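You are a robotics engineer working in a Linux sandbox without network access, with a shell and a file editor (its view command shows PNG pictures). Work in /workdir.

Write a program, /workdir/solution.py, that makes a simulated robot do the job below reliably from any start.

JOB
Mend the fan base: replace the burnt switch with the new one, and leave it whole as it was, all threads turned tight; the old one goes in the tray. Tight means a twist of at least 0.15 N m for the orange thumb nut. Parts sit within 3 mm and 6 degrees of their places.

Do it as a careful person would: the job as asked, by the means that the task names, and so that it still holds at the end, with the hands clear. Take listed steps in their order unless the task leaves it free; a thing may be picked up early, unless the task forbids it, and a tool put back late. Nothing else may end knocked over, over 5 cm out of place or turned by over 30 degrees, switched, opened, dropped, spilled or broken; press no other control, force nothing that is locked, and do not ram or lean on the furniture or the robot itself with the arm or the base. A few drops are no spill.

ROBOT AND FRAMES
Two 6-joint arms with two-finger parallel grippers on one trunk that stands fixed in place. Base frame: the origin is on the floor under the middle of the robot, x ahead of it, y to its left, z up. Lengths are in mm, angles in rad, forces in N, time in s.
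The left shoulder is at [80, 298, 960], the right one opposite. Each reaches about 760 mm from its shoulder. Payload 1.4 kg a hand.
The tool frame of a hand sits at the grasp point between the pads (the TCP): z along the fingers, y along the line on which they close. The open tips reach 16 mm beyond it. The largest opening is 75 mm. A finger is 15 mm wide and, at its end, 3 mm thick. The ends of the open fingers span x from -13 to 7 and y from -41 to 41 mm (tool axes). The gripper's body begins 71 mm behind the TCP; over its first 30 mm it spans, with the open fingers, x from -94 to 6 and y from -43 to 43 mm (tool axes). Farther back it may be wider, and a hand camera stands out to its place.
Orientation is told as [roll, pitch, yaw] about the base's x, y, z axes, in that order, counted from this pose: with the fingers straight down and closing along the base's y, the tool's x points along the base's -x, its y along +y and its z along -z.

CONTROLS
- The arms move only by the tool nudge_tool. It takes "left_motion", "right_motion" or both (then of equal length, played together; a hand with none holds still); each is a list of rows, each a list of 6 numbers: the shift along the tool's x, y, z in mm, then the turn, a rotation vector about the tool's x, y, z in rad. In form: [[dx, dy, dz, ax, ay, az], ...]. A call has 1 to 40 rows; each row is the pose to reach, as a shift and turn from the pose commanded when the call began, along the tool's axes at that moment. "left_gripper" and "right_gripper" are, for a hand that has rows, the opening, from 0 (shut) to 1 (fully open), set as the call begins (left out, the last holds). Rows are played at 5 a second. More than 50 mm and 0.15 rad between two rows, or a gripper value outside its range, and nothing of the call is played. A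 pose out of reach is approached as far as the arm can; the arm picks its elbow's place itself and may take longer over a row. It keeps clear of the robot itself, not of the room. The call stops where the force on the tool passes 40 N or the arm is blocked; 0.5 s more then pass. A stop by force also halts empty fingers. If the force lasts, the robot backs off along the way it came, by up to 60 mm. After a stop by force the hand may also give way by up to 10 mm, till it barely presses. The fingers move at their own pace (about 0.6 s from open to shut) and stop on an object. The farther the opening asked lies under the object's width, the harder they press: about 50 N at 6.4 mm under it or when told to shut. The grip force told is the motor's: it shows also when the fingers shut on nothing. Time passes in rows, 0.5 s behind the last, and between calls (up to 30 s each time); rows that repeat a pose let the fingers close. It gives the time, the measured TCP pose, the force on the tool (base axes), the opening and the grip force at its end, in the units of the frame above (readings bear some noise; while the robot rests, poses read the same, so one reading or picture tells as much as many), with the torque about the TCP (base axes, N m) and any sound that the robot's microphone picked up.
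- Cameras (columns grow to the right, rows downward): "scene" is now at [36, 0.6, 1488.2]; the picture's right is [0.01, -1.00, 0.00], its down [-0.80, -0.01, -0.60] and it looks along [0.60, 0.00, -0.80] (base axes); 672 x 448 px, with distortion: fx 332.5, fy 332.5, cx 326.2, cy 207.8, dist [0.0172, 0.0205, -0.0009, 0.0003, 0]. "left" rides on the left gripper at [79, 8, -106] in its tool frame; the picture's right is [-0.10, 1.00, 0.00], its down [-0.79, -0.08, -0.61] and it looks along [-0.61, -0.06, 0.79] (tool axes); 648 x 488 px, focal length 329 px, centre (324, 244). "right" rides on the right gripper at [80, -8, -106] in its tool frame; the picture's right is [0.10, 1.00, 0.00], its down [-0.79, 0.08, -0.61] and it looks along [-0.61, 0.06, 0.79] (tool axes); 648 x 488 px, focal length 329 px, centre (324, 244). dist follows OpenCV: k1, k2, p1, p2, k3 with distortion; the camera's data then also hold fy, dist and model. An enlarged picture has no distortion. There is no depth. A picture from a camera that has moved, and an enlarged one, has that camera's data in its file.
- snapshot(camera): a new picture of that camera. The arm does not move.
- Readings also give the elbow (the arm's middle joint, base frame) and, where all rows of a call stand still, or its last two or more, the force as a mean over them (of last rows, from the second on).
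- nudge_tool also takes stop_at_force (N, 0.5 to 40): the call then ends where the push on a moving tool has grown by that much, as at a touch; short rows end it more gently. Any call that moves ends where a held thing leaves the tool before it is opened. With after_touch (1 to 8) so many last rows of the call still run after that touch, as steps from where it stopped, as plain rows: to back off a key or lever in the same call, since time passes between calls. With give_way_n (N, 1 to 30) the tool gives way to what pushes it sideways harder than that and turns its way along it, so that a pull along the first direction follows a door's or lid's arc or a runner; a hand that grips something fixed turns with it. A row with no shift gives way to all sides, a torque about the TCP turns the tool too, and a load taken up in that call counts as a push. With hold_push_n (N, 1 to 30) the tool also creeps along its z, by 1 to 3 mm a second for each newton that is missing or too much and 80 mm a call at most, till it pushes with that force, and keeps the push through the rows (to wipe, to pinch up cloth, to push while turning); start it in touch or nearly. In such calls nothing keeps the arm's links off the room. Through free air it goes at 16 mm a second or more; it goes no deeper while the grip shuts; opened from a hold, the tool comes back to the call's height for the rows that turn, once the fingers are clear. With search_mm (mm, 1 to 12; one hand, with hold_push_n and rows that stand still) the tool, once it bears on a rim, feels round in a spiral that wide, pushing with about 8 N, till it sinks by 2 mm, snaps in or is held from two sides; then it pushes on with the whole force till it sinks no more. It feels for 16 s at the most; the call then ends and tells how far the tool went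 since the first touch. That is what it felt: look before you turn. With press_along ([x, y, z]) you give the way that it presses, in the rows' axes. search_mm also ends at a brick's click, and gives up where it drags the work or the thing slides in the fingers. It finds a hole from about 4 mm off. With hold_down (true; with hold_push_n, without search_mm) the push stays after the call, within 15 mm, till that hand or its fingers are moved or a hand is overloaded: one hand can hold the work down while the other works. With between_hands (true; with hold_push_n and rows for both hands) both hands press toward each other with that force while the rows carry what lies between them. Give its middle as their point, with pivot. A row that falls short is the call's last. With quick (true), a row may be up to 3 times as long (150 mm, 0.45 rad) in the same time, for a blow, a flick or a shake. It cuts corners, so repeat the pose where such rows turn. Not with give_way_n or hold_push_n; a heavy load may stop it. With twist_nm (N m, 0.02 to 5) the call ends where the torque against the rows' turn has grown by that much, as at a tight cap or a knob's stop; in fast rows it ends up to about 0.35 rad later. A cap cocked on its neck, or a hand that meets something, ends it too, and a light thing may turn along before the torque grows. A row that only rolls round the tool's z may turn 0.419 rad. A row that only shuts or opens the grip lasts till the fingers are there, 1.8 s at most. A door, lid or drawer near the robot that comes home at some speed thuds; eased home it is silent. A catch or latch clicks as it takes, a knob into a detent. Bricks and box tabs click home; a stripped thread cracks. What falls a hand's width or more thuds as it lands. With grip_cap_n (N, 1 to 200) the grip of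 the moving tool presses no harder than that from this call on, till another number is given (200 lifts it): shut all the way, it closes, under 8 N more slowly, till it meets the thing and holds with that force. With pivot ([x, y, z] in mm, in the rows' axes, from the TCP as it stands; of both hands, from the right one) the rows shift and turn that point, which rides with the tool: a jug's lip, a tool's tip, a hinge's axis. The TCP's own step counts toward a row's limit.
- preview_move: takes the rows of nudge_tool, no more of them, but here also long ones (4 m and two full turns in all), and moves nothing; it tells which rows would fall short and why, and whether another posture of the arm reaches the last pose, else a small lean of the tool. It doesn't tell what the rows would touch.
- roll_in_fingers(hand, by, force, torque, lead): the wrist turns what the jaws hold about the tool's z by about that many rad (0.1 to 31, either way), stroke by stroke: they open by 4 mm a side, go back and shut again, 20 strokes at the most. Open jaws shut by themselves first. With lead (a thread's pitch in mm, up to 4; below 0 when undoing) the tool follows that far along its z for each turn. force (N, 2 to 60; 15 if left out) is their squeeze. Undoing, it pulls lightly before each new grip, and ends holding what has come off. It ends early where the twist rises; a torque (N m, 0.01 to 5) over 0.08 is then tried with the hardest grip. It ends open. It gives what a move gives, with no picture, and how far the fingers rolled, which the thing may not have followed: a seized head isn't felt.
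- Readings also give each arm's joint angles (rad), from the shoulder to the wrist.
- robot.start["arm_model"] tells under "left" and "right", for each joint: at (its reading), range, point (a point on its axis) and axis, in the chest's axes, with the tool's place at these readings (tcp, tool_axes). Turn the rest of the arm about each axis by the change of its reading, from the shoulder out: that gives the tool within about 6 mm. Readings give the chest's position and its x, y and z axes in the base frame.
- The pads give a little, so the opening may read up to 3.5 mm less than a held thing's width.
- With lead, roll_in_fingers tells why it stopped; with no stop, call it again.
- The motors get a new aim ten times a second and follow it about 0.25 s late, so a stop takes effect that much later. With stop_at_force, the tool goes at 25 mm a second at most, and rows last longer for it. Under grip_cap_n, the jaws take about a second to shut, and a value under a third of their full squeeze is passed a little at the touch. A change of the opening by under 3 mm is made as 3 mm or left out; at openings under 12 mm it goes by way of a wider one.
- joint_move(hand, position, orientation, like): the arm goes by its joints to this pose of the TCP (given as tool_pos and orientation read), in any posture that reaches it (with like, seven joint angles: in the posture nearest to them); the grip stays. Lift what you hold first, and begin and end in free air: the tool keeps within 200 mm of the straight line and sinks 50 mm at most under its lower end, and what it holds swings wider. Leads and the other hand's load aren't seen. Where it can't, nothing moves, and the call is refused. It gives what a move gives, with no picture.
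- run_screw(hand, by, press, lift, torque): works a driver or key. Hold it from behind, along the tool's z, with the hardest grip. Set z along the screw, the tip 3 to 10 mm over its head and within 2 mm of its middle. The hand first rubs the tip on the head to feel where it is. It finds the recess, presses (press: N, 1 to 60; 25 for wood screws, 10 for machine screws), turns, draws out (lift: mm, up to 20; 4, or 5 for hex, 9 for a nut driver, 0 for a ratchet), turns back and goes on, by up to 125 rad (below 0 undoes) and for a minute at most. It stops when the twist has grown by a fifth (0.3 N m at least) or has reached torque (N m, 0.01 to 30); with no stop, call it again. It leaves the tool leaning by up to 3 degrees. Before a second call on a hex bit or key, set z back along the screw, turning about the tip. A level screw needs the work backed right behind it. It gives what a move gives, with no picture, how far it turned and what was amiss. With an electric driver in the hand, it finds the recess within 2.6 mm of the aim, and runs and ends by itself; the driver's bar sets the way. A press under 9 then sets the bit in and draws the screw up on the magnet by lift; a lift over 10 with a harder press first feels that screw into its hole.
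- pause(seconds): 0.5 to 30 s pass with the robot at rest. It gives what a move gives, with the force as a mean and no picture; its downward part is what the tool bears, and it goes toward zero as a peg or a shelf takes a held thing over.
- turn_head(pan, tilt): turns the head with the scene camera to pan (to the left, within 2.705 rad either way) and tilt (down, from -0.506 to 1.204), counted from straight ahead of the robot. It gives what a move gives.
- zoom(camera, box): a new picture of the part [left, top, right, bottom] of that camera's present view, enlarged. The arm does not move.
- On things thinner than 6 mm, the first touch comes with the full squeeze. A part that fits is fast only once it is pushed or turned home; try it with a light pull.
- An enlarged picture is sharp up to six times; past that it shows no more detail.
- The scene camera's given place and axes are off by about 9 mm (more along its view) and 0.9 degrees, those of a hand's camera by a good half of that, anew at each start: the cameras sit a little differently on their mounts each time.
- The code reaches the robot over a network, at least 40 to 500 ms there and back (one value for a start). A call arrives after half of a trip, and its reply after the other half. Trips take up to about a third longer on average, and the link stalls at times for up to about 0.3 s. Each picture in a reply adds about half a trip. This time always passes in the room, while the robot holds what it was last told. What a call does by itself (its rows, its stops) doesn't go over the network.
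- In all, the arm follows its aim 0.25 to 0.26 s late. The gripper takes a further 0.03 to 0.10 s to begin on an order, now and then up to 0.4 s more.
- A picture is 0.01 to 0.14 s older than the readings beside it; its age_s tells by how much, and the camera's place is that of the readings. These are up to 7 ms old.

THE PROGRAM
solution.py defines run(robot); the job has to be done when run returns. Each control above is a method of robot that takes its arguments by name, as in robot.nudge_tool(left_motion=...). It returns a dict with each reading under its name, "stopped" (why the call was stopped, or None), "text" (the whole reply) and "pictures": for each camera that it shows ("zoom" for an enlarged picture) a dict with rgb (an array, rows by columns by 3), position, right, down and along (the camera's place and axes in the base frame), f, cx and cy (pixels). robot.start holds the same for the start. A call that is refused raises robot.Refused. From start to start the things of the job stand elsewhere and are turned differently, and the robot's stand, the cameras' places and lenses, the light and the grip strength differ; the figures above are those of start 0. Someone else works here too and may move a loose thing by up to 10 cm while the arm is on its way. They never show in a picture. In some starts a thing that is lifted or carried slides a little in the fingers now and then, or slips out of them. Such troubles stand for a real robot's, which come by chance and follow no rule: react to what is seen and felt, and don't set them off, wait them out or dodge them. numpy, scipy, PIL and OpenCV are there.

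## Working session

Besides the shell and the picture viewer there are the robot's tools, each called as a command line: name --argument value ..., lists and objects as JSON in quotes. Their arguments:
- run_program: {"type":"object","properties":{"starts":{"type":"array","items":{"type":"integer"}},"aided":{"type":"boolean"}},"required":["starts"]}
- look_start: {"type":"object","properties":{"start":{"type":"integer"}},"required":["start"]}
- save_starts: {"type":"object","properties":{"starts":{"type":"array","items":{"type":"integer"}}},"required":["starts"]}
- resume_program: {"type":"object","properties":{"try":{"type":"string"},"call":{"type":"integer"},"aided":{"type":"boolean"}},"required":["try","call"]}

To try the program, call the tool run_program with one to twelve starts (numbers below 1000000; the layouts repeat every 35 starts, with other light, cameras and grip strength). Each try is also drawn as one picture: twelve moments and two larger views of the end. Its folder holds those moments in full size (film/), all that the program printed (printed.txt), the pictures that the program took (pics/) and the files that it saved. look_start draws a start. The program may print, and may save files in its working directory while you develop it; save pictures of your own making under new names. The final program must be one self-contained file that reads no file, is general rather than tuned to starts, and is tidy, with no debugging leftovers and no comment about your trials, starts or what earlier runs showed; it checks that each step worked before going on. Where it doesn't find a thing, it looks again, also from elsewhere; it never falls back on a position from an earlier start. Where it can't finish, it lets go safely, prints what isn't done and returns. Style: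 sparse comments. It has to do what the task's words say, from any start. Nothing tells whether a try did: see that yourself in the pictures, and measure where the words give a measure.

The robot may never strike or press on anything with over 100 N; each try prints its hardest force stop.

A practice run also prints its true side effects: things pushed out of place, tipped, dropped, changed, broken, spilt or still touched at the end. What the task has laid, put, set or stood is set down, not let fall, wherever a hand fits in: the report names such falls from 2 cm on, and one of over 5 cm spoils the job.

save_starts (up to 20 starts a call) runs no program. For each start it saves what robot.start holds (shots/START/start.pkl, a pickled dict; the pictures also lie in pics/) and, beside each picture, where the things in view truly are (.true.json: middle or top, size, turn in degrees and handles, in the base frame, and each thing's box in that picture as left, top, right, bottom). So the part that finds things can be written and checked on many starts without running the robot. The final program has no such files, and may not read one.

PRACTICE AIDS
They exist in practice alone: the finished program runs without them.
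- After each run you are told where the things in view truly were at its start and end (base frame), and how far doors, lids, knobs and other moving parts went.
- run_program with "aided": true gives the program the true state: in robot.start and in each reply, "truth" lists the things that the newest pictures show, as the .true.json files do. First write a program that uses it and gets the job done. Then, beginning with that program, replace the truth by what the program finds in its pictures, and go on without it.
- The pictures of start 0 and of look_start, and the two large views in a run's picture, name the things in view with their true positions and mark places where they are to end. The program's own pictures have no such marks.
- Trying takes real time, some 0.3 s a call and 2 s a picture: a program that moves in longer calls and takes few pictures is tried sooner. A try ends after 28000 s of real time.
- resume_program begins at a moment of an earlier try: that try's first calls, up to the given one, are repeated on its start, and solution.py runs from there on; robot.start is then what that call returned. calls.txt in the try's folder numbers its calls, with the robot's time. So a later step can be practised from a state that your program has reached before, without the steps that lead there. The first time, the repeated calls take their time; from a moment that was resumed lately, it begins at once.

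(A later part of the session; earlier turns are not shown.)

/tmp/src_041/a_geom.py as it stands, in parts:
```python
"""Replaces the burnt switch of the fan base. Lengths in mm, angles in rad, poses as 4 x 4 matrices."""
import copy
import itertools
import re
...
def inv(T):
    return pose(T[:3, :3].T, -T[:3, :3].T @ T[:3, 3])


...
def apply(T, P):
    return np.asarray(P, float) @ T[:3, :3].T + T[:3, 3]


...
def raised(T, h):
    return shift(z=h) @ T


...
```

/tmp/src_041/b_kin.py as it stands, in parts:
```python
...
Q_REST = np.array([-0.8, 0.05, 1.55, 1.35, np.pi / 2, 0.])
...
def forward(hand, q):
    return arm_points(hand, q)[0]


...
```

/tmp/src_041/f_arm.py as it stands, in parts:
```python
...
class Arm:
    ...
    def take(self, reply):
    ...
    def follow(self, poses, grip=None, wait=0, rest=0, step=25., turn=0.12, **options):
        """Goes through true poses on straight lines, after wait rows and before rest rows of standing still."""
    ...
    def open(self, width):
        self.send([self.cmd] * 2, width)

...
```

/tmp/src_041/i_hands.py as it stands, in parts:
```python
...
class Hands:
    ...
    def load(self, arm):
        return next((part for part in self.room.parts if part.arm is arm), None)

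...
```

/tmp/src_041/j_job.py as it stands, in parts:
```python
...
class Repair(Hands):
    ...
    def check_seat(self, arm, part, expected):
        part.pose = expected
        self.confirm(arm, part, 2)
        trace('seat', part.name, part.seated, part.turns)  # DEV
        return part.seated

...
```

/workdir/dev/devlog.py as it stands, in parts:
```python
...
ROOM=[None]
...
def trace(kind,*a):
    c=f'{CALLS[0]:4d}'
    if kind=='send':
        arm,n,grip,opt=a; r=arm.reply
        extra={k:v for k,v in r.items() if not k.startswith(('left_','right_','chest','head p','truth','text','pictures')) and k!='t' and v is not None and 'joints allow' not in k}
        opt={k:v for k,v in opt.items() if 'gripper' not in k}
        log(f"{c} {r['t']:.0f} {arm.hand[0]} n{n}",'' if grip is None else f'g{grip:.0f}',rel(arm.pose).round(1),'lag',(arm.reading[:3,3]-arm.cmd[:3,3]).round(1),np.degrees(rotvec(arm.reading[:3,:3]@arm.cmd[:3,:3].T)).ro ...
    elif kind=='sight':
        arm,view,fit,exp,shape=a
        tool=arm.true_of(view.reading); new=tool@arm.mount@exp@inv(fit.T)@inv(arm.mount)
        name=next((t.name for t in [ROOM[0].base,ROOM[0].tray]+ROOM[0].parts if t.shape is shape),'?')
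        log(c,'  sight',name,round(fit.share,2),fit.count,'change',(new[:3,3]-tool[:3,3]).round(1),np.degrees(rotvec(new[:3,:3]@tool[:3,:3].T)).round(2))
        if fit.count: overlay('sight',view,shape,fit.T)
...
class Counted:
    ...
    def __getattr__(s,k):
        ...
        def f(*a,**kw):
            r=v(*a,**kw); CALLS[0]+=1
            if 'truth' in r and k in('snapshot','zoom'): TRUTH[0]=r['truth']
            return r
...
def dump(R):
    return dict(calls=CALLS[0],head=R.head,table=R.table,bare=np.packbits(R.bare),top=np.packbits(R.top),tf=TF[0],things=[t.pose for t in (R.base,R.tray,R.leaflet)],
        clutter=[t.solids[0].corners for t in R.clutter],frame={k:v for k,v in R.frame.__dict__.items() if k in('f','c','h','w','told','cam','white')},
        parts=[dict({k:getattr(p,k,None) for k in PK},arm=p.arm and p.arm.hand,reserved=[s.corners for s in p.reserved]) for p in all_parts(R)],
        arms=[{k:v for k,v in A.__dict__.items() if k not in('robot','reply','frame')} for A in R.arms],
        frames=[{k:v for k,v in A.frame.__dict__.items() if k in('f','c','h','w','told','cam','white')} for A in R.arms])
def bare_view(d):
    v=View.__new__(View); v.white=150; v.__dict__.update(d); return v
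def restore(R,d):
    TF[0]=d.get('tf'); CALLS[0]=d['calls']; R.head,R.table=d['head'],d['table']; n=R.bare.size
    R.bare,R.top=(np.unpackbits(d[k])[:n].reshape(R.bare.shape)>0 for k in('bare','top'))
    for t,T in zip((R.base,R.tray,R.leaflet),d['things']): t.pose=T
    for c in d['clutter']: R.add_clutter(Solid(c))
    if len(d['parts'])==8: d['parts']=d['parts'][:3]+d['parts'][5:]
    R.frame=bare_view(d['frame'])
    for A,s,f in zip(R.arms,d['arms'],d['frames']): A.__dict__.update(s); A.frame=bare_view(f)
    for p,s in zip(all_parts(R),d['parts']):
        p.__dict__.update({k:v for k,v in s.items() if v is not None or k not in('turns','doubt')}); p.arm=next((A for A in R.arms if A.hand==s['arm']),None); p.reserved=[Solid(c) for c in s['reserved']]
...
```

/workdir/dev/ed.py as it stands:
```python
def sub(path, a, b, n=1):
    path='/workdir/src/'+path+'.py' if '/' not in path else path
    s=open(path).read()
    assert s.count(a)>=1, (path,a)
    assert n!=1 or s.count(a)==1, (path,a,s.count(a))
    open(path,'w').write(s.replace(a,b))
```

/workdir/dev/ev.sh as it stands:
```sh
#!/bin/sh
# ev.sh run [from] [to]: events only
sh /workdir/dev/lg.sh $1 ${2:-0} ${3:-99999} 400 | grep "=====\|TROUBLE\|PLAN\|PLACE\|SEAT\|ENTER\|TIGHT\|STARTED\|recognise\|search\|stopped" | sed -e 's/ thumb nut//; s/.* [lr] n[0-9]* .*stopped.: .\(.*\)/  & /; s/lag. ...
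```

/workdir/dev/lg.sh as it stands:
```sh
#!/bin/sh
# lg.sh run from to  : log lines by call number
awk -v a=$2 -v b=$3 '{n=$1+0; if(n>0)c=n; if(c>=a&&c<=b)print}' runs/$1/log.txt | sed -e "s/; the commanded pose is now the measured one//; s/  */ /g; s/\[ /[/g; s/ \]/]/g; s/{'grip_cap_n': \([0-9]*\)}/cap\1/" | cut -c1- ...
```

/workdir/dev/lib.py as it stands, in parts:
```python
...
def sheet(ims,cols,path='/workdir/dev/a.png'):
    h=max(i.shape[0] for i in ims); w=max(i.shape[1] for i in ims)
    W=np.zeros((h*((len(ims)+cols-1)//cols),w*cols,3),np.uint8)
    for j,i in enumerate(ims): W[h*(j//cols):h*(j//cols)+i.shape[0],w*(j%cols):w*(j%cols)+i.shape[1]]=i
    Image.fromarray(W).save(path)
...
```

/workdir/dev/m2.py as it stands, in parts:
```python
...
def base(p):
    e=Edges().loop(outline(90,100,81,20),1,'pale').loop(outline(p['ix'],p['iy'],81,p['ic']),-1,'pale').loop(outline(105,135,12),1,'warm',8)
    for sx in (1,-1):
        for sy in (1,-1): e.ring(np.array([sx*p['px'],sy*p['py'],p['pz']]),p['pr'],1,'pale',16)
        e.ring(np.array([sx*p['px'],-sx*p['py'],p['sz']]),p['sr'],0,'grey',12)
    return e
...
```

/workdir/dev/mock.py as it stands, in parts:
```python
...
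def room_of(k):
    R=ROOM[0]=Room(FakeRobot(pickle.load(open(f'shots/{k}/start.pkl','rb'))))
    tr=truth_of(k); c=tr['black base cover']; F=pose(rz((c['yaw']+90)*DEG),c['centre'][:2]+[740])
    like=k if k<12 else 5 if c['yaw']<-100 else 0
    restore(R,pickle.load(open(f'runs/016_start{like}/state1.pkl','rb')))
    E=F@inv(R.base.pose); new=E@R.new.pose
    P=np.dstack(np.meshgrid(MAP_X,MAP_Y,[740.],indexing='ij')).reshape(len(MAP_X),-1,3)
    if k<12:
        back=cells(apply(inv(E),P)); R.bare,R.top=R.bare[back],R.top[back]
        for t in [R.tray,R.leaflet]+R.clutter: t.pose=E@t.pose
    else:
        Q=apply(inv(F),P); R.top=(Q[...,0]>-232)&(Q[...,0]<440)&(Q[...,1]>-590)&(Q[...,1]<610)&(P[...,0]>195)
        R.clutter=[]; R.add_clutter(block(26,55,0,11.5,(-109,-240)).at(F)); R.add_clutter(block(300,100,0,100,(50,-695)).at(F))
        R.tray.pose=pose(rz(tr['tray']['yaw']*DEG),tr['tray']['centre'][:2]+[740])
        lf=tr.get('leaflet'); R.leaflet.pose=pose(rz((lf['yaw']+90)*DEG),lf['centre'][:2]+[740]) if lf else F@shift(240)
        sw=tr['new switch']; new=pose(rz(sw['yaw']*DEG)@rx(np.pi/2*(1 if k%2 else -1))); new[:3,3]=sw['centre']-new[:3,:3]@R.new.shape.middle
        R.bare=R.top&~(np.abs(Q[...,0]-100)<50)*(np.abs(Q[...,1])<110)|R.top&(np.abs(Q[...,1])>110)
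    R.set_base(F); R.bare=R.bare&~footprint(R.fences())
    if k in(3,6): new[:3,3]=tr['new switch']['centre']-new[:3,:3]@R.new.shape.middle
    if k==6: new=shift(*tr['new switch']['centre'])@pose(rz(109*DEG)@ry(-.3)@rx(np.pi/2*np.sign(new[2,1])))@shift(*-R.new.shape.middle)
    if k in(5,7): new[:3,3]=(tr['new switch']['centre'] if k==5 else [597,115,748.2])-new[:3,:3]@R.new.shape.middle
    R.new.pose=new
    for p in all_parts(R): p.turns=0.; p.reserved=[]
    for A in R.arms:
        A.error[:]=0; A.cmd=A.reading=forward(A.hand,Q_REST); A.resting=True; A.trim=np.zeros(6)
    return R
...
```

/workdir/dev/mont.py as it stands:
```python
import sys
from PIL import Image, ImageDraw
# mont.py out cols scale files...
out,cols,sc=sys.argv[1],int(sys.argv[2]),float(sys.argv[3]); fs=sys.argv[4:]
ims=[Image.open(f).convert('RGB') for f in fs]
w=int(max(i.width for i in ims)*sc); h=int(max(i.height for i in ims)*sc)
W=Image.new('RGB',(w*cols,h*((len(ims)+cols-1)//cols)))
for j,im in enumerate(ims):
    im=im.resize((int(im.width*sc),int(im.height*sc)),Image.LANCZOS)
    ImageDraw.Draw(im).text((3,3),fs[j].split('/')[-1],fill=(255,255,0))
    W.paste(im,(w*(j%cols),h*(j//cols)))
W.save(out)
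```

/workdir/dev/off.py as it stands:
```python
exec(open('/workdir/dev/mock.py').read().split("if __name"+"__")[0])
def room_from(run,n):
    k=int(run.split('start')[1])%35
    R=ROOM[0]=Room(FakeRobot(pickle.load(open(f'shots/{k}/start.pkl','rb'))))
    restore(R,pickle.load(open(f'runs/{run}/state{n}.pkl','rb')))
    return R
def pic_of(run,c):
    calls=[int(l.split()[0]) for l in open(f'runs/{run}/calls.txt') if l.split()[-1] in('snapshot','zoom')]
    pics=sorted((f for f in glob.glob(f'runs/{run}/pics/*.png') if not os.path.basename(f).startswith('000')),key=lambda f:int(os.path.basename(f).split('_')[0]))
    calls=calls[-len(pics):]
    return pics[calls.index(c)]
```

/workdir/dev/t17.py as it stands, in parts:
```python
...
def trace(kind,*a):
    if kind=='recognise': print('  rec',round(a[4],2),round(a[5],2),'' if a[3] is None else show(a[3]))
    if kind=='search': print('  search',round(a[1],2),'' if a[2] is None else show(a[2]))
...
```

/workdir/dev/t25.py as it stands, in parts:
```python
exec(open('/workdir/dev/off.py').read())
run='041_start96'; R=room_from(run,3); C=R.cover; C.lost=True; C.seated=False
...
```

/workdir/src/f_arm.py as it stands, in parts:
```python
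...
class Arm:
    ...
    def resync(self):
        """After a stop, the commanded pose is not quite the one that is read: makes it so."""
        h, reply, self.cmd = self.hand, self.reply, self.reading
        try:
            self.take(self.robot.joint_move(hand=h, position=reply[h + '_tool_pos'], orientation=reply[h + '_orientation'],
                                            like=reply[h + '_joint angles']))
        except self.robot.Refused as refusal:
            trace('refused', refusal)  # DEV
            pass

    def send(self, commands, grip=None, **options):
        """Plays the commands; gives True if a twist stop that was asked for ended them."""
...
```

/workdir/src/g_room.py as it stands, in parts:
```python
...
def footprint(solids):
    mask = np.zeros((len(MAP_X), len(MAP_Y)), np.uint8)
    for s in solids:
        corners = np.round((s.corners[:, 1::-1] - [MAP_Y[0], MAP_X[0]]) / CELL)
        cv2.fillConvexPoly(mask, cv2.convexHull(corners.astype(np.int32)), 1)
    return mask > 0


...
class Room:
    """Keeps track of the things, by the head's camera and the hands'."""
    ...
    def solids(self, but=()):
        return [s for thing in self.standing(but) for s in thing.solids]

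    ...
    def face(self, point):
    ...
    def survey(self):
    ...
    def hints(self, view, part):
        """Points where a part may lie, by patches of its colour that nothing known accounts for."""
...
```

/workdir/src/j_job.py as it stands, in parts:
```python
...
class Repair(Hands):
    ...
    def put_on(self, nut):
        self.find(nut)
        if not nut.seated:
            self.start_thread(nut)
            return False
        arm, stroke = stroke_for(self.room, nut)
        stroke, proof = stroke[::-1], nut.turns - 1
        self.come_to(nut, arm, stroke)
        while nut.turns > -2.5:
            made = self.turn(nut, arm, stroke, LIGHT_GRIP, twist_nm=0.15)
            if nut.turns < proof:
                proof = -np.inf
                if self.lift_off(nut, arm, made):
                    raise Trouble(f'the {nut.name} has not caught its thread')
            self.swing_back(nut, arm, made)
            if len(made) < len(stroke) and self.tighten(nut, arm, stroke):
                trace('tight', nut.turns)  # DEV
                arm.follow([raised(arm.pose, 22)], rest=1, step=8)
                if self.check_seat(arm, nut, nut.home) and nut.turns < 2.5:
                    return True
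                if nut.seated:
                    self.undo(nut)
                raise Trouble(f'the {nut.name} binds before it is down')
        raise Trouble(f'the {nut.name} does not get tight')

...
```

```bash
cd /workdir; sed -i "s/top=np.packbits(R.top),tf/top=np.packbits(R.top),field=np.packbits(R.field),tf/; s/'cam','white')/'cam','white','warmth')/g; s/v.white=150;/v.white=150; v.warmth=.03;/; s/R.bare,R.top=(np.unpackbits(d\[k\])\[:n\].reshape(R.bare.shape)>0 for k in('bare','top'))/R.bare,R.top,R.field=(np.unpackbits(d.get(k,d['top']))[:n].reshape(R.bare.shape)>0 for k in('bare','top','field'))/" dev/devlog.py; sed -i "s/    R.set_base(F); R.bare=R.bare/    R.field=R.top; R.set_base(F); R.bare=R.bare/" dev/mock.py
cat > dev/t26.py <<'E'
exec(open('/workdir/dev/off.py').read())
class Rep(FakeRobot):
    def __init__(s,start,calls,run): s.start=start; s.calls=iter(calls); s.run=run
    def snapshot(s,camera): return {'pictures':{camera:load(pic_of(s.run,next(s.calls)))}}
    def zoom(s,camera,box): return {'pictures':{'zoom':load(pic_of(s.run,next(s.calls)))}}
    def turn_head(s,**k): pass
ims=[]
for run in sys.argv[2:]:
    run=run.split('/')[-1]; k=int(run.split('start')[1])%35
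    calls=[int(l.split()[0]) for l in open(f'runs/{run}/calls.txt') if l.split()[-1] in('snapshot','zoom')]
    R=ROOM[0]=Room(Rep(pickle.load(open(f'shots/{k}/start.pkl','rb')),calls,run))
    for A in R.arms: A.cmd=A.reading=forward(A.hand,Q_REST)
    try: R.survey(); v=R.face(R.base.middle)
    except Exception as e: print(run,'ERR',repr(e)); continue
    print(run,round(float(v.warmth),3),[apply(inv(R.base.pose),h).round().tolist() for h in R.hints(v,R.new)],len(R.clutter),flush=True)
    im=np.dstack([R.top*120+footprint(R.solids())*130,R.bare*255,(R.field&~R.top)*255]).astype(np.uint8)[::-1,::-1]
    ims.append(cv2.resize(im,None,fx=.5,fy=.5,interpolation=cv2.INTER_AREA))
sheet(ims,4,sys.argv[1])
E
(python dev/t26.py /tmp/m1.png runs/041_start* > /tmp/o1.txt 2>&1 &) ; python dev/t26.py /tmp/m2.png runs/038_start* ; sleep 5; cat /tmp/o1.txt; python dev/mont.py /tmp/m.png 1 1 /tmp/m1.png /tmp/m2.png
```

```text
038_start40 0.02 [[-47.0, -250.0, 8.0]] 1
038_start42 0.07 [] 2
038_start51 0.056 [[23.0, -179.0, 8.0]] 0
038_start52 0.044 [[-124.0, -359.0, 8.0]] 2
038_start53 0.04 [[96.0, -178.0, 8.0]] 3
038_start54 0.036 [[-39.0, -174.0, 8.0]] 0
038_start55 0.02 [[-180.0, -216.0, 8.0]] 3
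038_start56 0.07 [[-42.0, -264.0, 8.0]] 2
038_start60 0.07 [[-146.0, -45.0, 8.0]] 2
038_start62 0.023 [[-62.0, -379.0, 8.0]] 2
038_start63 0.039 [[-52.0, -170.0, 8.0]] 2
038_start64 0.02 [[87.0, -189.0, 8.0]] 2
041_start65 0.056 [[85.0, -186.0, 8.0]] 2
041_start66 0.07 [[-148.0, -107.0, 8.0]] 2
041_start67 0.02 [[-172.0, -37.0, 8.0]] 2
041_start68 0.024 [[-176.0, -339.0, 8.0]] 2
041_start69 0.043 [[-142.0, 11.0, 8.0]] 2
041_start75 0.07 [[-48.0, -250.0, 8.0]] 0
041_start81 0.052 [[-167.0, -137.0, 8.0]] 1
041_start82 0.064 [[-12.0, -383.0, 8.0]] 2
041_start86 0.038 [[23.0, -180.0, 8.0]] 0
041_start89 0.07 [[-39.0, -174.0, 8.0]] 1
041_start93 0.02 [[-177.0, -142.0, 8.0]] 1
041_start96 0.067 [[-165.0, -62.0, 8.0]] 1
```

View /tmp/m.png

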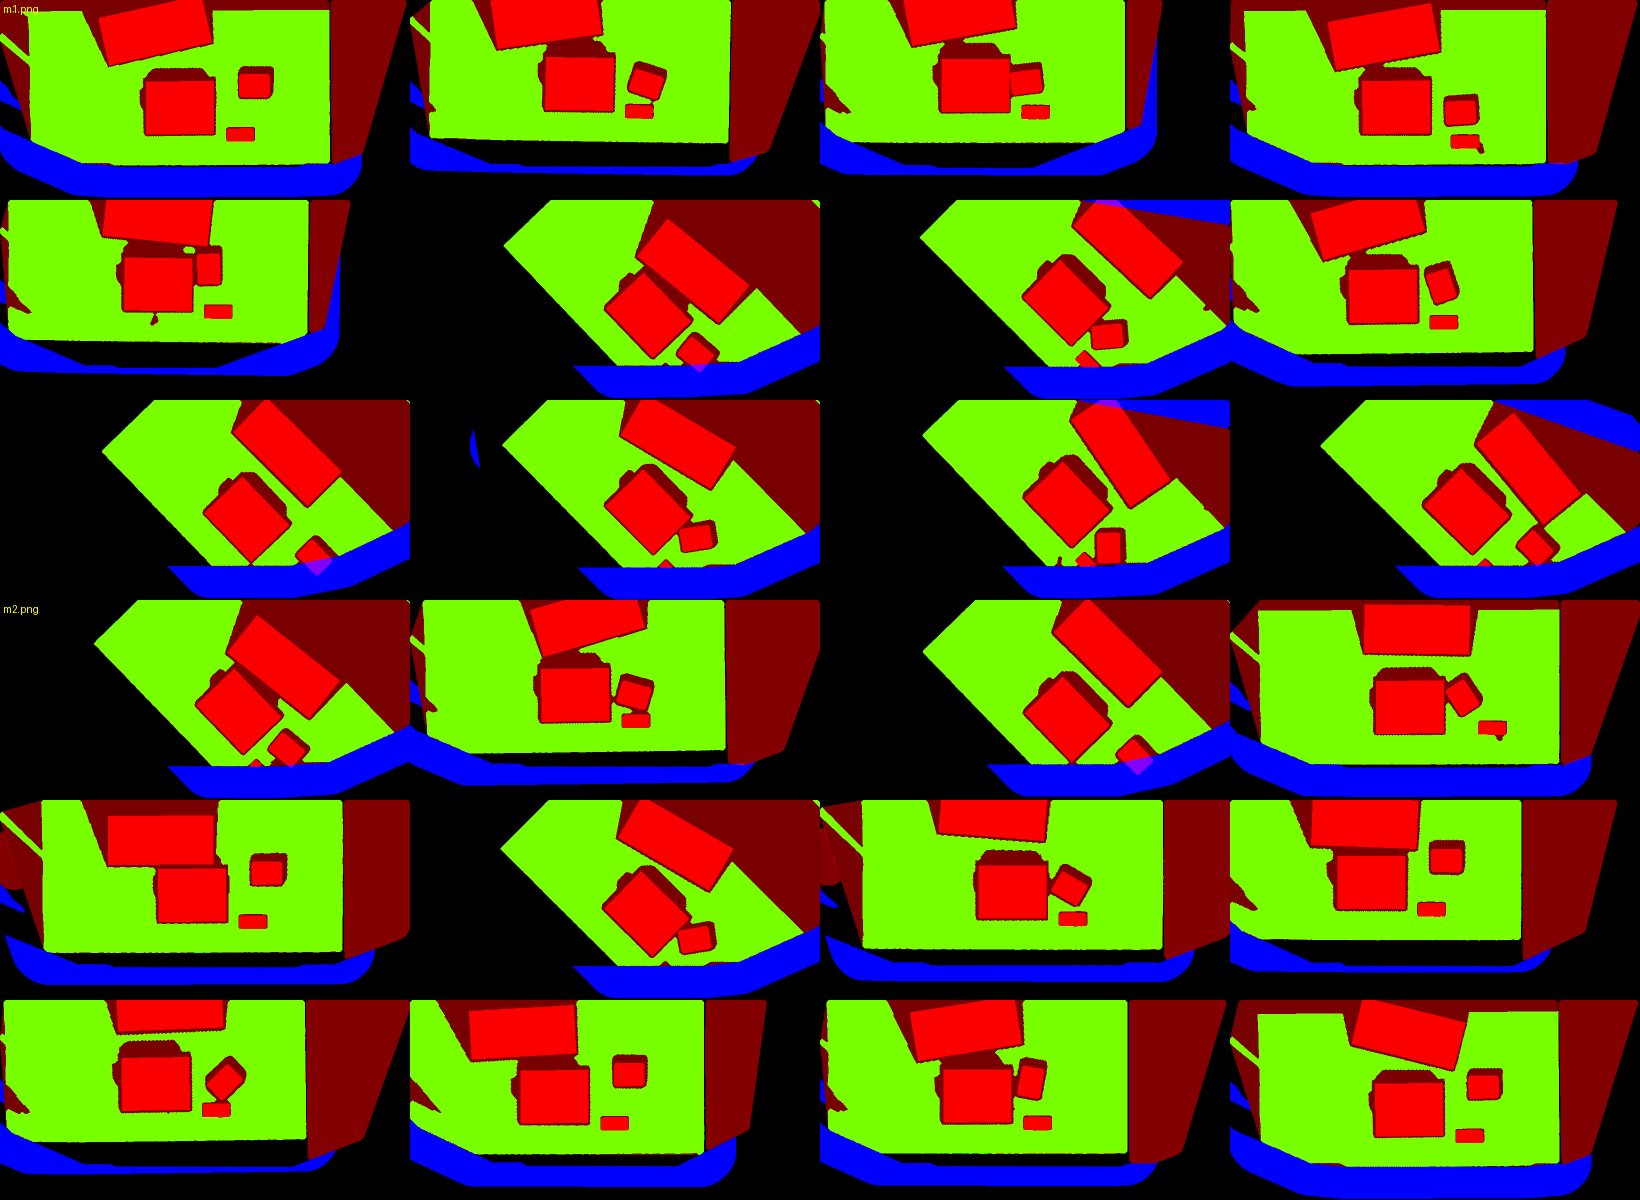

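```bash
cd /workdir; sh dev/ev.sh 041_start66 0 2000 150 | sed -n '1,200p' | grep -v "^ *[0-9]* PLACE\|search" | head -70; sh dev/lg.sh 041_start81 226 240 180
```

```text
===== 0 find the parts
 10 recognise new switch 0.75 0.83 [-143.5 -105.8 4.8] tilt 90.0 yaw -60.2 TRUE [-147. -113. 8.] t90 err [2.5 -0.3 -3.2]
 15 recognise new switch 0.76 0.84 [-144.1 -111.6 5.3] tilt 90.1 yaw -60.0 TRUE [-147. -113. 8.] t90 err [2. -6.2 -2.7]
===== 1 take off the near
===== 2 take off the far
===== 3 take off the cover
 230 PLAN cover from [0. 0. 80.] tilt 0.0 yaw 0.0 left width 37 59 roll 0 lean 0 cost 2.19 
===== 4 take out the battery
 268 PLAN battery from [0. 0. 63.] tilt 0.0 yaw 0.0 left width 30.6 52.6 roll 0 lean 0 cost 3.07 
===== 5 put the burnt switch in the tray
 311 PLAN burnt switch from [0. -4. 39.] tilt 0.0 yaw -90.0 left width 16.0 30.0 roll 0 lean 35 cost 2.05 
===== 6 fit the new switch
 351 PLAN new switch from [-145.3 -110.5 8.2] tilt 90.0 yaw -60.1 right width 34.0 48.0 roll 0 lean 50 cost 5.33 stops
 397 PLAN new switch from [-163.1 -87.9 7.1] tilt 0.0 yaw 61.0 left width 16.0 30.0 roll 0 lean 5 cost 0.32 
 434 ENTER new switch [0.2 -4.7 38.5] tilt 0.1 yaw -89.9 -0.4914682722624093
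 446 SEAT new switch True 0.0
===== 7 put the battery back
 446 PLAN battery from [-135. 428.2 3.] tilt 0.0 yaw 30.9 left width 30.6 52.6 roll 0 lean 0 cost 0.15 
 506 ENTER battery [-0.6 -1.4 61.6] tilt 0.8 yaw 0.2 -1.4373143121298426
 512 SEAT battery True 0.0
===== 8 put the cover back
 512 PLAN cover from [-70.5 286.5 4.] tilt 0.0 yaw -59.0 left width 37 59 roll 0 lean 0 cost 0.13 
 568 ENTER cover [0.2 -0.5 78.9] tilt 0.1 yaw -0.3 -1.123298393498203
 577 SEAT cover True 0.0
===== 9 screw on the near
 577 PLAN near from [-35.7 173. -0.5] tilt 0.0 yaw 47.2 left width 25.5 39.5 roll 0 lean 10 cost 0.23 
 612 ENTER near [-56.3 69.4 86.] tilt 1.1 yaw 127.5 6.0209025243444785
 614 STARTED [-55.4 67.1 85.6] tilt 1.5 yaw 81.6
 619 SEAT near True 6.0
   663 1352 l n23 g0 [-56.6 72.3 98.2] ST 'stopped in row 22 (left hand): the torque grew by the amount asked', 'stopped in row 22 (left hand)': 'the 
 671 TIGHT -0.1333333333333378
 674 SEAT near True 0.413406412467225
===== 10 screw on the far
 674 PLAN far from [13.9 190.1 -0.5] tilt 0.0 yaw -13.0 left width 25.5 39.5 roll 0 lean 25 cost 1.09 
 710 ENTER far [54.6 -68.8 86.1] tilt 0.7 yaw 24.5 6.071057655952018
 713 STARTED [56.5 -67.8 85.6] tilt 1.1 yaw -21.0
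 721 SEAT far True 6.0
   844 1739 l n10 g0 [50. -67.6 98.5] ST 'stopped in row 5 (left hand): the torque grew by the amount asked', 'stopped in row 5 (left hand)': 'the tor
   874 1794 l n10 g0 [51.1 -67.1 100.3] ST 'stopped in row 5 (left hand): the torque grew by the amount asked', 'stopped in row 5 (left hand)': 'the t
 887 TIGHT -0.22500000000000817
 896 recognise far 0.79 1.0 [52.5 -68.7 87.] tilt 2.2 yaw -117.2 TRUE [56. -68. 88.] t0 err [-3.7 -0.6 6.2]
 899 recognise far 0.47 0.44 
 900 recognise far 0.06 0.07 
 901 recognise far 0.02 0.39 
 901 SEAT far True 2.696859866110117
1125 TROUBLE the far binds before it is down
1146 ENTER far [54.3 -70.8 86.7] tilt 1.8 yaw 55.8 6.7298165016733265
1148 STARTED [55.8 -70.3 85.6] tilt 1.7 yaw 9.4
1156 SEAT far True 6.0
  1264 2701 l n8 g0 [53.3 -65.8 99.7] ST 'stopped in row 7 (left hand): the torque grew by the amount asked', 'stopped in row 7 (left hand)': 'the tor
1276 TIGHT -0.22222222222223686
1279 SEAT far True 0.3707702957390211
 226 589 r n1 [-0.3 1.5 80.5] lag [-2.4 0.6 2.5] [-0.2 0.1 0.2] F [0.4 -0.2 0.6] M [-0.01 0.01 0.] w 52.6 
 227 591 r n2 g0 [0.6 1.8 79.4] lag [-1.6 0.1 1.4] [-0.2 0. 0.1] F [-1.5 -0.4 1.6] M [0.02 -0.02 0.01] w 30.7 cap40 
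 228 592 r n1 [0.5 1.7 80.5] lag [-1.7 0.2 -2.5] [-0.2 -0. 0.2] F [-1.9 -0.8 -3.2] M [-0.03 0. -0.03] w 30.7 
 229 593 r n1 [0.2 1.9 82.1] lag [-1.8 0.5 -3.9] [-0.2 -0. 0.2] F [-1.7 -0.5 -3.5] M [0. -0.03 0.02] w 30.7 
 230 594 r n1 [0.1 2.2 84.4] lag [-1.6 0.8 -4.7] [-0.1 0.1 0.2] F [-0.9 -0.4 -4.6] M [-0.02 -0.03 0.02] w 30.7 
 231 596 r n1 [0.5 2. 86.] lag [-1.5 0.3 -6.1] [-0.2 0.2 0.2] F [1.2 -0.1 -4.2] M [0.02 -0.05 0.04] w 30.7 
 232 598 r n5 [0.8 3.8 113.] lag [-0. 1.5 -5.] [0.1 -0.3 0.2] F [-2.5 -1.5 -3.3] M [-0.01 -0.02 0.] w 23.9 {'stopped': 'stopped in row 5 (right hand): the held thing left the tool'
 233 TROUBLE the right arm: stopped in row 5 (right hand): the held thing left the tool
 234 600 r n2 g0 [0.7 4. 112.6] lag [0.1 0.2 -0.4] [0. 0. 0.] F [-2. -1. -2.8] M [-0.06 0.04 -0.01] w 23.9 cap40 
 235 measure battery 0.3 70 change [1.1 0.3 -1.4] [0.1 1.9 -0.] TRUE [0.7 4.9 79.] t2 err [-0.7 -3.1 43.5]
 235 likeness 0.19
 235 measure battery 0.28 71 change [2.1 0.7 -2.3] [0.9 -2.4 0.1] TRUE [0.7 4.9 79.] t2 err [-1.2 -4.8 44.2]
 235 likeness 0.16
 236 602 r n2 g34 [0.6 4.2 112.6] lag [0.2 0.4 -0.4] [0.1 -0.1 0.] F [-1.2 -0.1 -0.9] M [0. -0.03 0.02] w 33.9 
 237 604 r n1 [0.7 3.5 114.7] lag [-0.3 -0.2 -3.3] [-0. 0. 0.] F [-0.7 0.4 -1.4] M [-0.02 -0.03 0.] w 33.9 
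 238 605 r n1 [0. 3.4 117.2] lag [-0.8 0.2 -3.9] [-0.1 0.2 0.] F [0.7 0.4 -1.1] M [0.03 -0.03 0.02] w 33.9 
 239 606 r n1 [-0.3 2.9 120.1] lag [-1.4 0.1 -4.] [-0.1 0.2 0.1] F [0.2 0.1 -1.3] M [-0.02 -0.03 0.01] w 33.9 
 240 607 r n4 [-0.2 3. 136.2] lag [0.2 -0. -3.9] [0.1 -0.1 0.] F [0.3 1.1 -1.6] M [0.03 -0.02 -0.01] w 33.9 
```

```bash
cd /workdir; cat > /tmp/e2.py <<'E'
exec(open('/workdir/dev/ed.py').read())
sub('j_job',"""                arm.follow([raised(arm.pose, 22)], rest=1, step=8)
                if self.check_seat(arm, nut, nut.home) and nut.turns < 2.5:
""","""                all_turns_made = abs(nut.turns) < 0.7
                arm.follow([raised(arm.pose, 22)], rest=1, step=8)
                if self.check_seat(arm, nut, nut.home) and nut.turns < (4.5 if all_turns_made else 2.5):
""")
sub('f_arm',"""        try:
            self.take(self.robot.joint_move(hand=h, position=reply[h + '_tool_pos'], orientation=reply[h + '_orientation'],
                                            like=reply[h + '_joint angles']))
        except self.robot.Refused as refusal:
            trace('refused', refusal)  # DEV
            pass
""","""        with contextlib.suppress(self.robot.Refused):
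            self.take(self.robot.joint_move(hand=h, position=reply[h + '_tool_pos'], orientation=reply[h + '_orientation'],
                                            like=reply[h + '_joint angles']))
""")
sub('a_geom',"import copy\n","import contextlib\nimport copy\n")
E
python /tmp/e2.py; cat dev/mk.sh; cat src/a_geom.py
```

```text
#!/bin/sh
# usage: mk.sh [resume pickle] ; env LAST, TRIES
cd /workdir
cat src/*.py dev/devlog.py > solution.py
echo "RESUME='$1'; LAST=${LAST:-99}; TRIES=${TRIES:-6}" >> solution.py
cat dev/main.py >> solution.py
"""Replaces the burnt switch of the fan base. Lengths in mm, angles in rad, poses as 4 x 4 matrices."""
import contextlib
import copy
import itertools
import re

import cv2
import numpy as np
from scipy import ndimage
from scipy.spatial import ConvexHull
from scipy.spatial.transform import Rotation

UP = np.array([0., 0., 1.])
DEG = np.pi / 180


class Trouble(Exception):
    """A step did not work."""


# ---------------------------------------------------------------- geometry

def rot(v):
    return cv2.Rodrigues(np.array(v, float))[0]


def rotvec(R):
    return Rotation.from_matrix(R).as_rotvec()


def rz(a):
    c, s = np.cos(a), np.sin(a)
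    return np.array([[c, -s, 0], [s, c, 0], [0, 0, 1.]])


def ry(a):
    c, s = np.cos(a), np.sin(a)
    return np.array([[c, 0, s], [0, 1., 0], [-s, 0, c]])


def rx(a):
    c, s = np.cos(a), np.sin(a)
    return np.array([[1., 0, 0], [0, c, -s], [0, s, c]])


def pose(R=None, p=(0, 0, 0)):
    T = np.eye(4)
    if R is not None:
        T[:3, :3] = R
    T[:3, 3] = p
    return T


def shift(x=0., y=0., z=0.):
    return pose(None, (x, y, z))


def twist(x):
    return pose(rot(x[3:]), x[:3])


def twists(X):
    T = np.tile(np.eye(4), (len(X), 1, 1))
    T[:, :3, :3], T[:, :3, 3] = Rotation.from_rotvec(X[:, 3:]).as_matrix(), X[:, :3]
    return T


def untwist(T):
    return np.r_[T[:3, 3], rotvec(T[:3, :3])]


def inv(T):
    return pose(T[:3, :3].T, -T[:3, :3].T @ T[:3, 3])


def adjoint(T):
    R, p = T[:3, :3], T[:3, 3]
    return np.block([[R, np.cross(p, R.T).T], [np.zeros((3, 3)), R]])


def spread_about(frame, sigmas):
    """The covariance of a twist whose parts are independent in the given frame."""
    A = adjoint(frame) * sigmas
    return A @ A.T


def apply(T, P):
    return np.asarray(P, float) @ T[:3, :3].T + T[:3, 3]


def unit(v):
    return np.asarray(v, float) / np.linalg.norm(v)


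def wrap(a):
    return (a + np.pi) % (2 * np.pi) - np.pi


def heading(T):
    return np.arctan2(T[1, 0] - T[0, 1], T[0, 0] + T[1, 1])


def tilt(T):
    return np.arccos(np.clip(T[2, 2], -1, 1))


def levelled(T):
    return pose(rz(heading(T)), T[:3, 3])


def turned(T, a):
    """The pose turned about the vertical through its own origin."""
    return pose(rz(a) @ T[:3, :3], T[:3, 3])


def raised(T, h):
    return shift(z=h) @ T


def swing(a, b):
    """The least turn that takes direction a to direction b."""
    axis = np.cross(a, b)
    angle = np.arctan2(np.linalg.norm(axis), a @ b)
    return rot(unit(axis if np.linalg.norm(axis) > 1e-9 else np.cross(a, np.roll(a, 1))) * angle)


def gap(A, B):
    """How far apart two poses are, as a length and an angle."""
    return np.linalg.norm(A[:3, 3] - B[:3, 3]), np.linalg.norm(rotvec(A[:3, :3].T @ B[:3, :3]))


def blend(A, B, t):
    return pose(A[:3, :3] @ rot(rotvec(A[:3, :3].T @ B[:3, :3]) * t), A[:3, 3] + (B[:3, 3] - A[:3, 3]) * t)


def between(A, B, step=20., turn=0.1):
    d, a = gap(A, B)
    n = int(max(1, np.ceil(d / step), np.ceil(a / turn)))
    return [blend(A, B, i / n) for i in range(1, n + 1)]


def span(half, step):
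    n = int(np.ceil(half / step - 1e-6))
    return np.arange(-n, n + 1) * step


def grid_moves(xs=(0,), ys=(0,), zs=(0,), turns=(0,)):
    g = np.array(np.meshgrid(xs, ys, zs, turns, indexing='ij'), float).reshape(4, -1)
    M = np.tile(np.eye(4), (g.shape[1], 1, 1))
    M[:, :3, 3] = g[:3].T
    M[:, 0, 0] = M[:, 1, 1] = np.cos(g[3])
    M[:, 1, 0], M[:, 0, 1] = np.sin(g[3]), -np.sin(g[3])
    return M


def outline(hx, hy, z, cut=0., at=(0, 0)):
    """The corners of a level rectangle, anticlockwise, cut off if so asked."""
    pts = [(hx, hy - cut), (hx - cut, hy), (cut - hx, hy), (-hx, hy - cut)] if cut else [(hx, hy), (-hx, hy)]
    pts = np.r_[pts, np.negative(pts)] + at
    return np.c_[pts, np.full(len(pts), float(z))]


class Solid:
    """A convex body."""

    def __init__(self, corners, planes=None):
        self.corners = np.asarray(corners, float)
        self.planes = np.unique(ConvexHull(self.corners).equations.round(6), axis=0) if planes is None else planes
        self.middle = self.corners.mean(0)
        self.radius = np.linalg.norm(self.corners - self.middle, axis=1).max()

    def at(self, T):
        return Solid(apply(T, self.corners), self.planes @ inv(T))

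    def distance(self, P):
        return (P @ self.planes[:, :3].T + self.planes[:, 3]).max(-1)

    def entry(self, eye, rays, slack=0.):
        """After how many of its lengths each ray meets the body; infinite if it misses."""
        a = self.planes[:, :3] @ eye + self.planes[:, 3] - slack
        b = rays @ self.planes[:, :3].T
        t = -a / np.where(np.abs(b) < 1e-9, 1e-9, b)
        enter = np.where(b < 0, t, 0).max(-1)
        return np.where(enter < np.where(b >= 0, t, np.inf).min(-1), enter, np.inf)

    def hides(self, eye, P, slack=0.):
        return self.entry(eye, P - eye, slack) < 1

    def skin(self, step):
        """Points all over the surface."""
        pts = [self.corners]
        for a, b, c in self.corners[ConvexHull(self.corners).simplices]:
            n = int(np.ceil(max(np.linalg.norm(b - a), np.linalg.norm(c - a), np.linalg.norm(c - b)) / step))
            i, j = np.triu_indices(n + 1)
            pts.append(a + np.outer(i / n, b - a) + np.outer(1 - j / n, c - a))
        pts = np.concatenate(pts)
        return pts[np.unique(np.round(pts / (0.7 * step)), axis=0, return_index=True)[1]]


def block(hx, hy, z0, z1, at=(0, 0), cut=0.):
    return Solid(np.r_[outline(hx, hy, z0, cut, at), outline(hx, hy, z1, cut, at)])


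def post(r, z0, z1, at=(0, 0)):
    return block(r, r, z0, z1, at, 0.586 * r)


def prism(r, z0, z1, at=(0, 0), bevel=0., n=16):
    a = np.arange(n) * 2 * np.pi / n
    rings = [(r, z0), (r, z1 - bevel), (r - bevel, z1)] if bevel else [(r, z0), (r, z1)]
    return Solid(np.concatenate([np.c_[at[0] + s * np.cos(a), at[1] + s * np.sin(a), np.full(n, z)] for s, z in rings]))


def rod(a, b, r):
    return post(r, -r / 2, np.linalg.norm(b - a) + r / 2).at(pose(swing(UP, unit(b - a)), a))


def walls(outer, inner, depth):
    sides = [np.array([outer[i - 1], outer[i], inner[i - 1], inner[i]]) for i in range(len(outer))]
    return [Solid(np.r_[top, top - depth * UP]) for top in sides]


def placed(solids, T):
    return [s.at(T) for s in solids]


def behind(solids, eye, P):
    """Which points the solids hide."""
    return np.any([s.hides(eye, P) for s in solids], 0)


def clearance(P, solids, enough=30.):
    """The least distance from the points to the solids, up to enough."""
    best = enough
    middle = (P.min(0) + P.max(0)) / 2
    radius = np.linalg.norm(P.max(0) - middle)
    for s in solids:
        if s.distance(middle) < radius + best:
            best = min(best, s.distance(P).min())
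    return best
```

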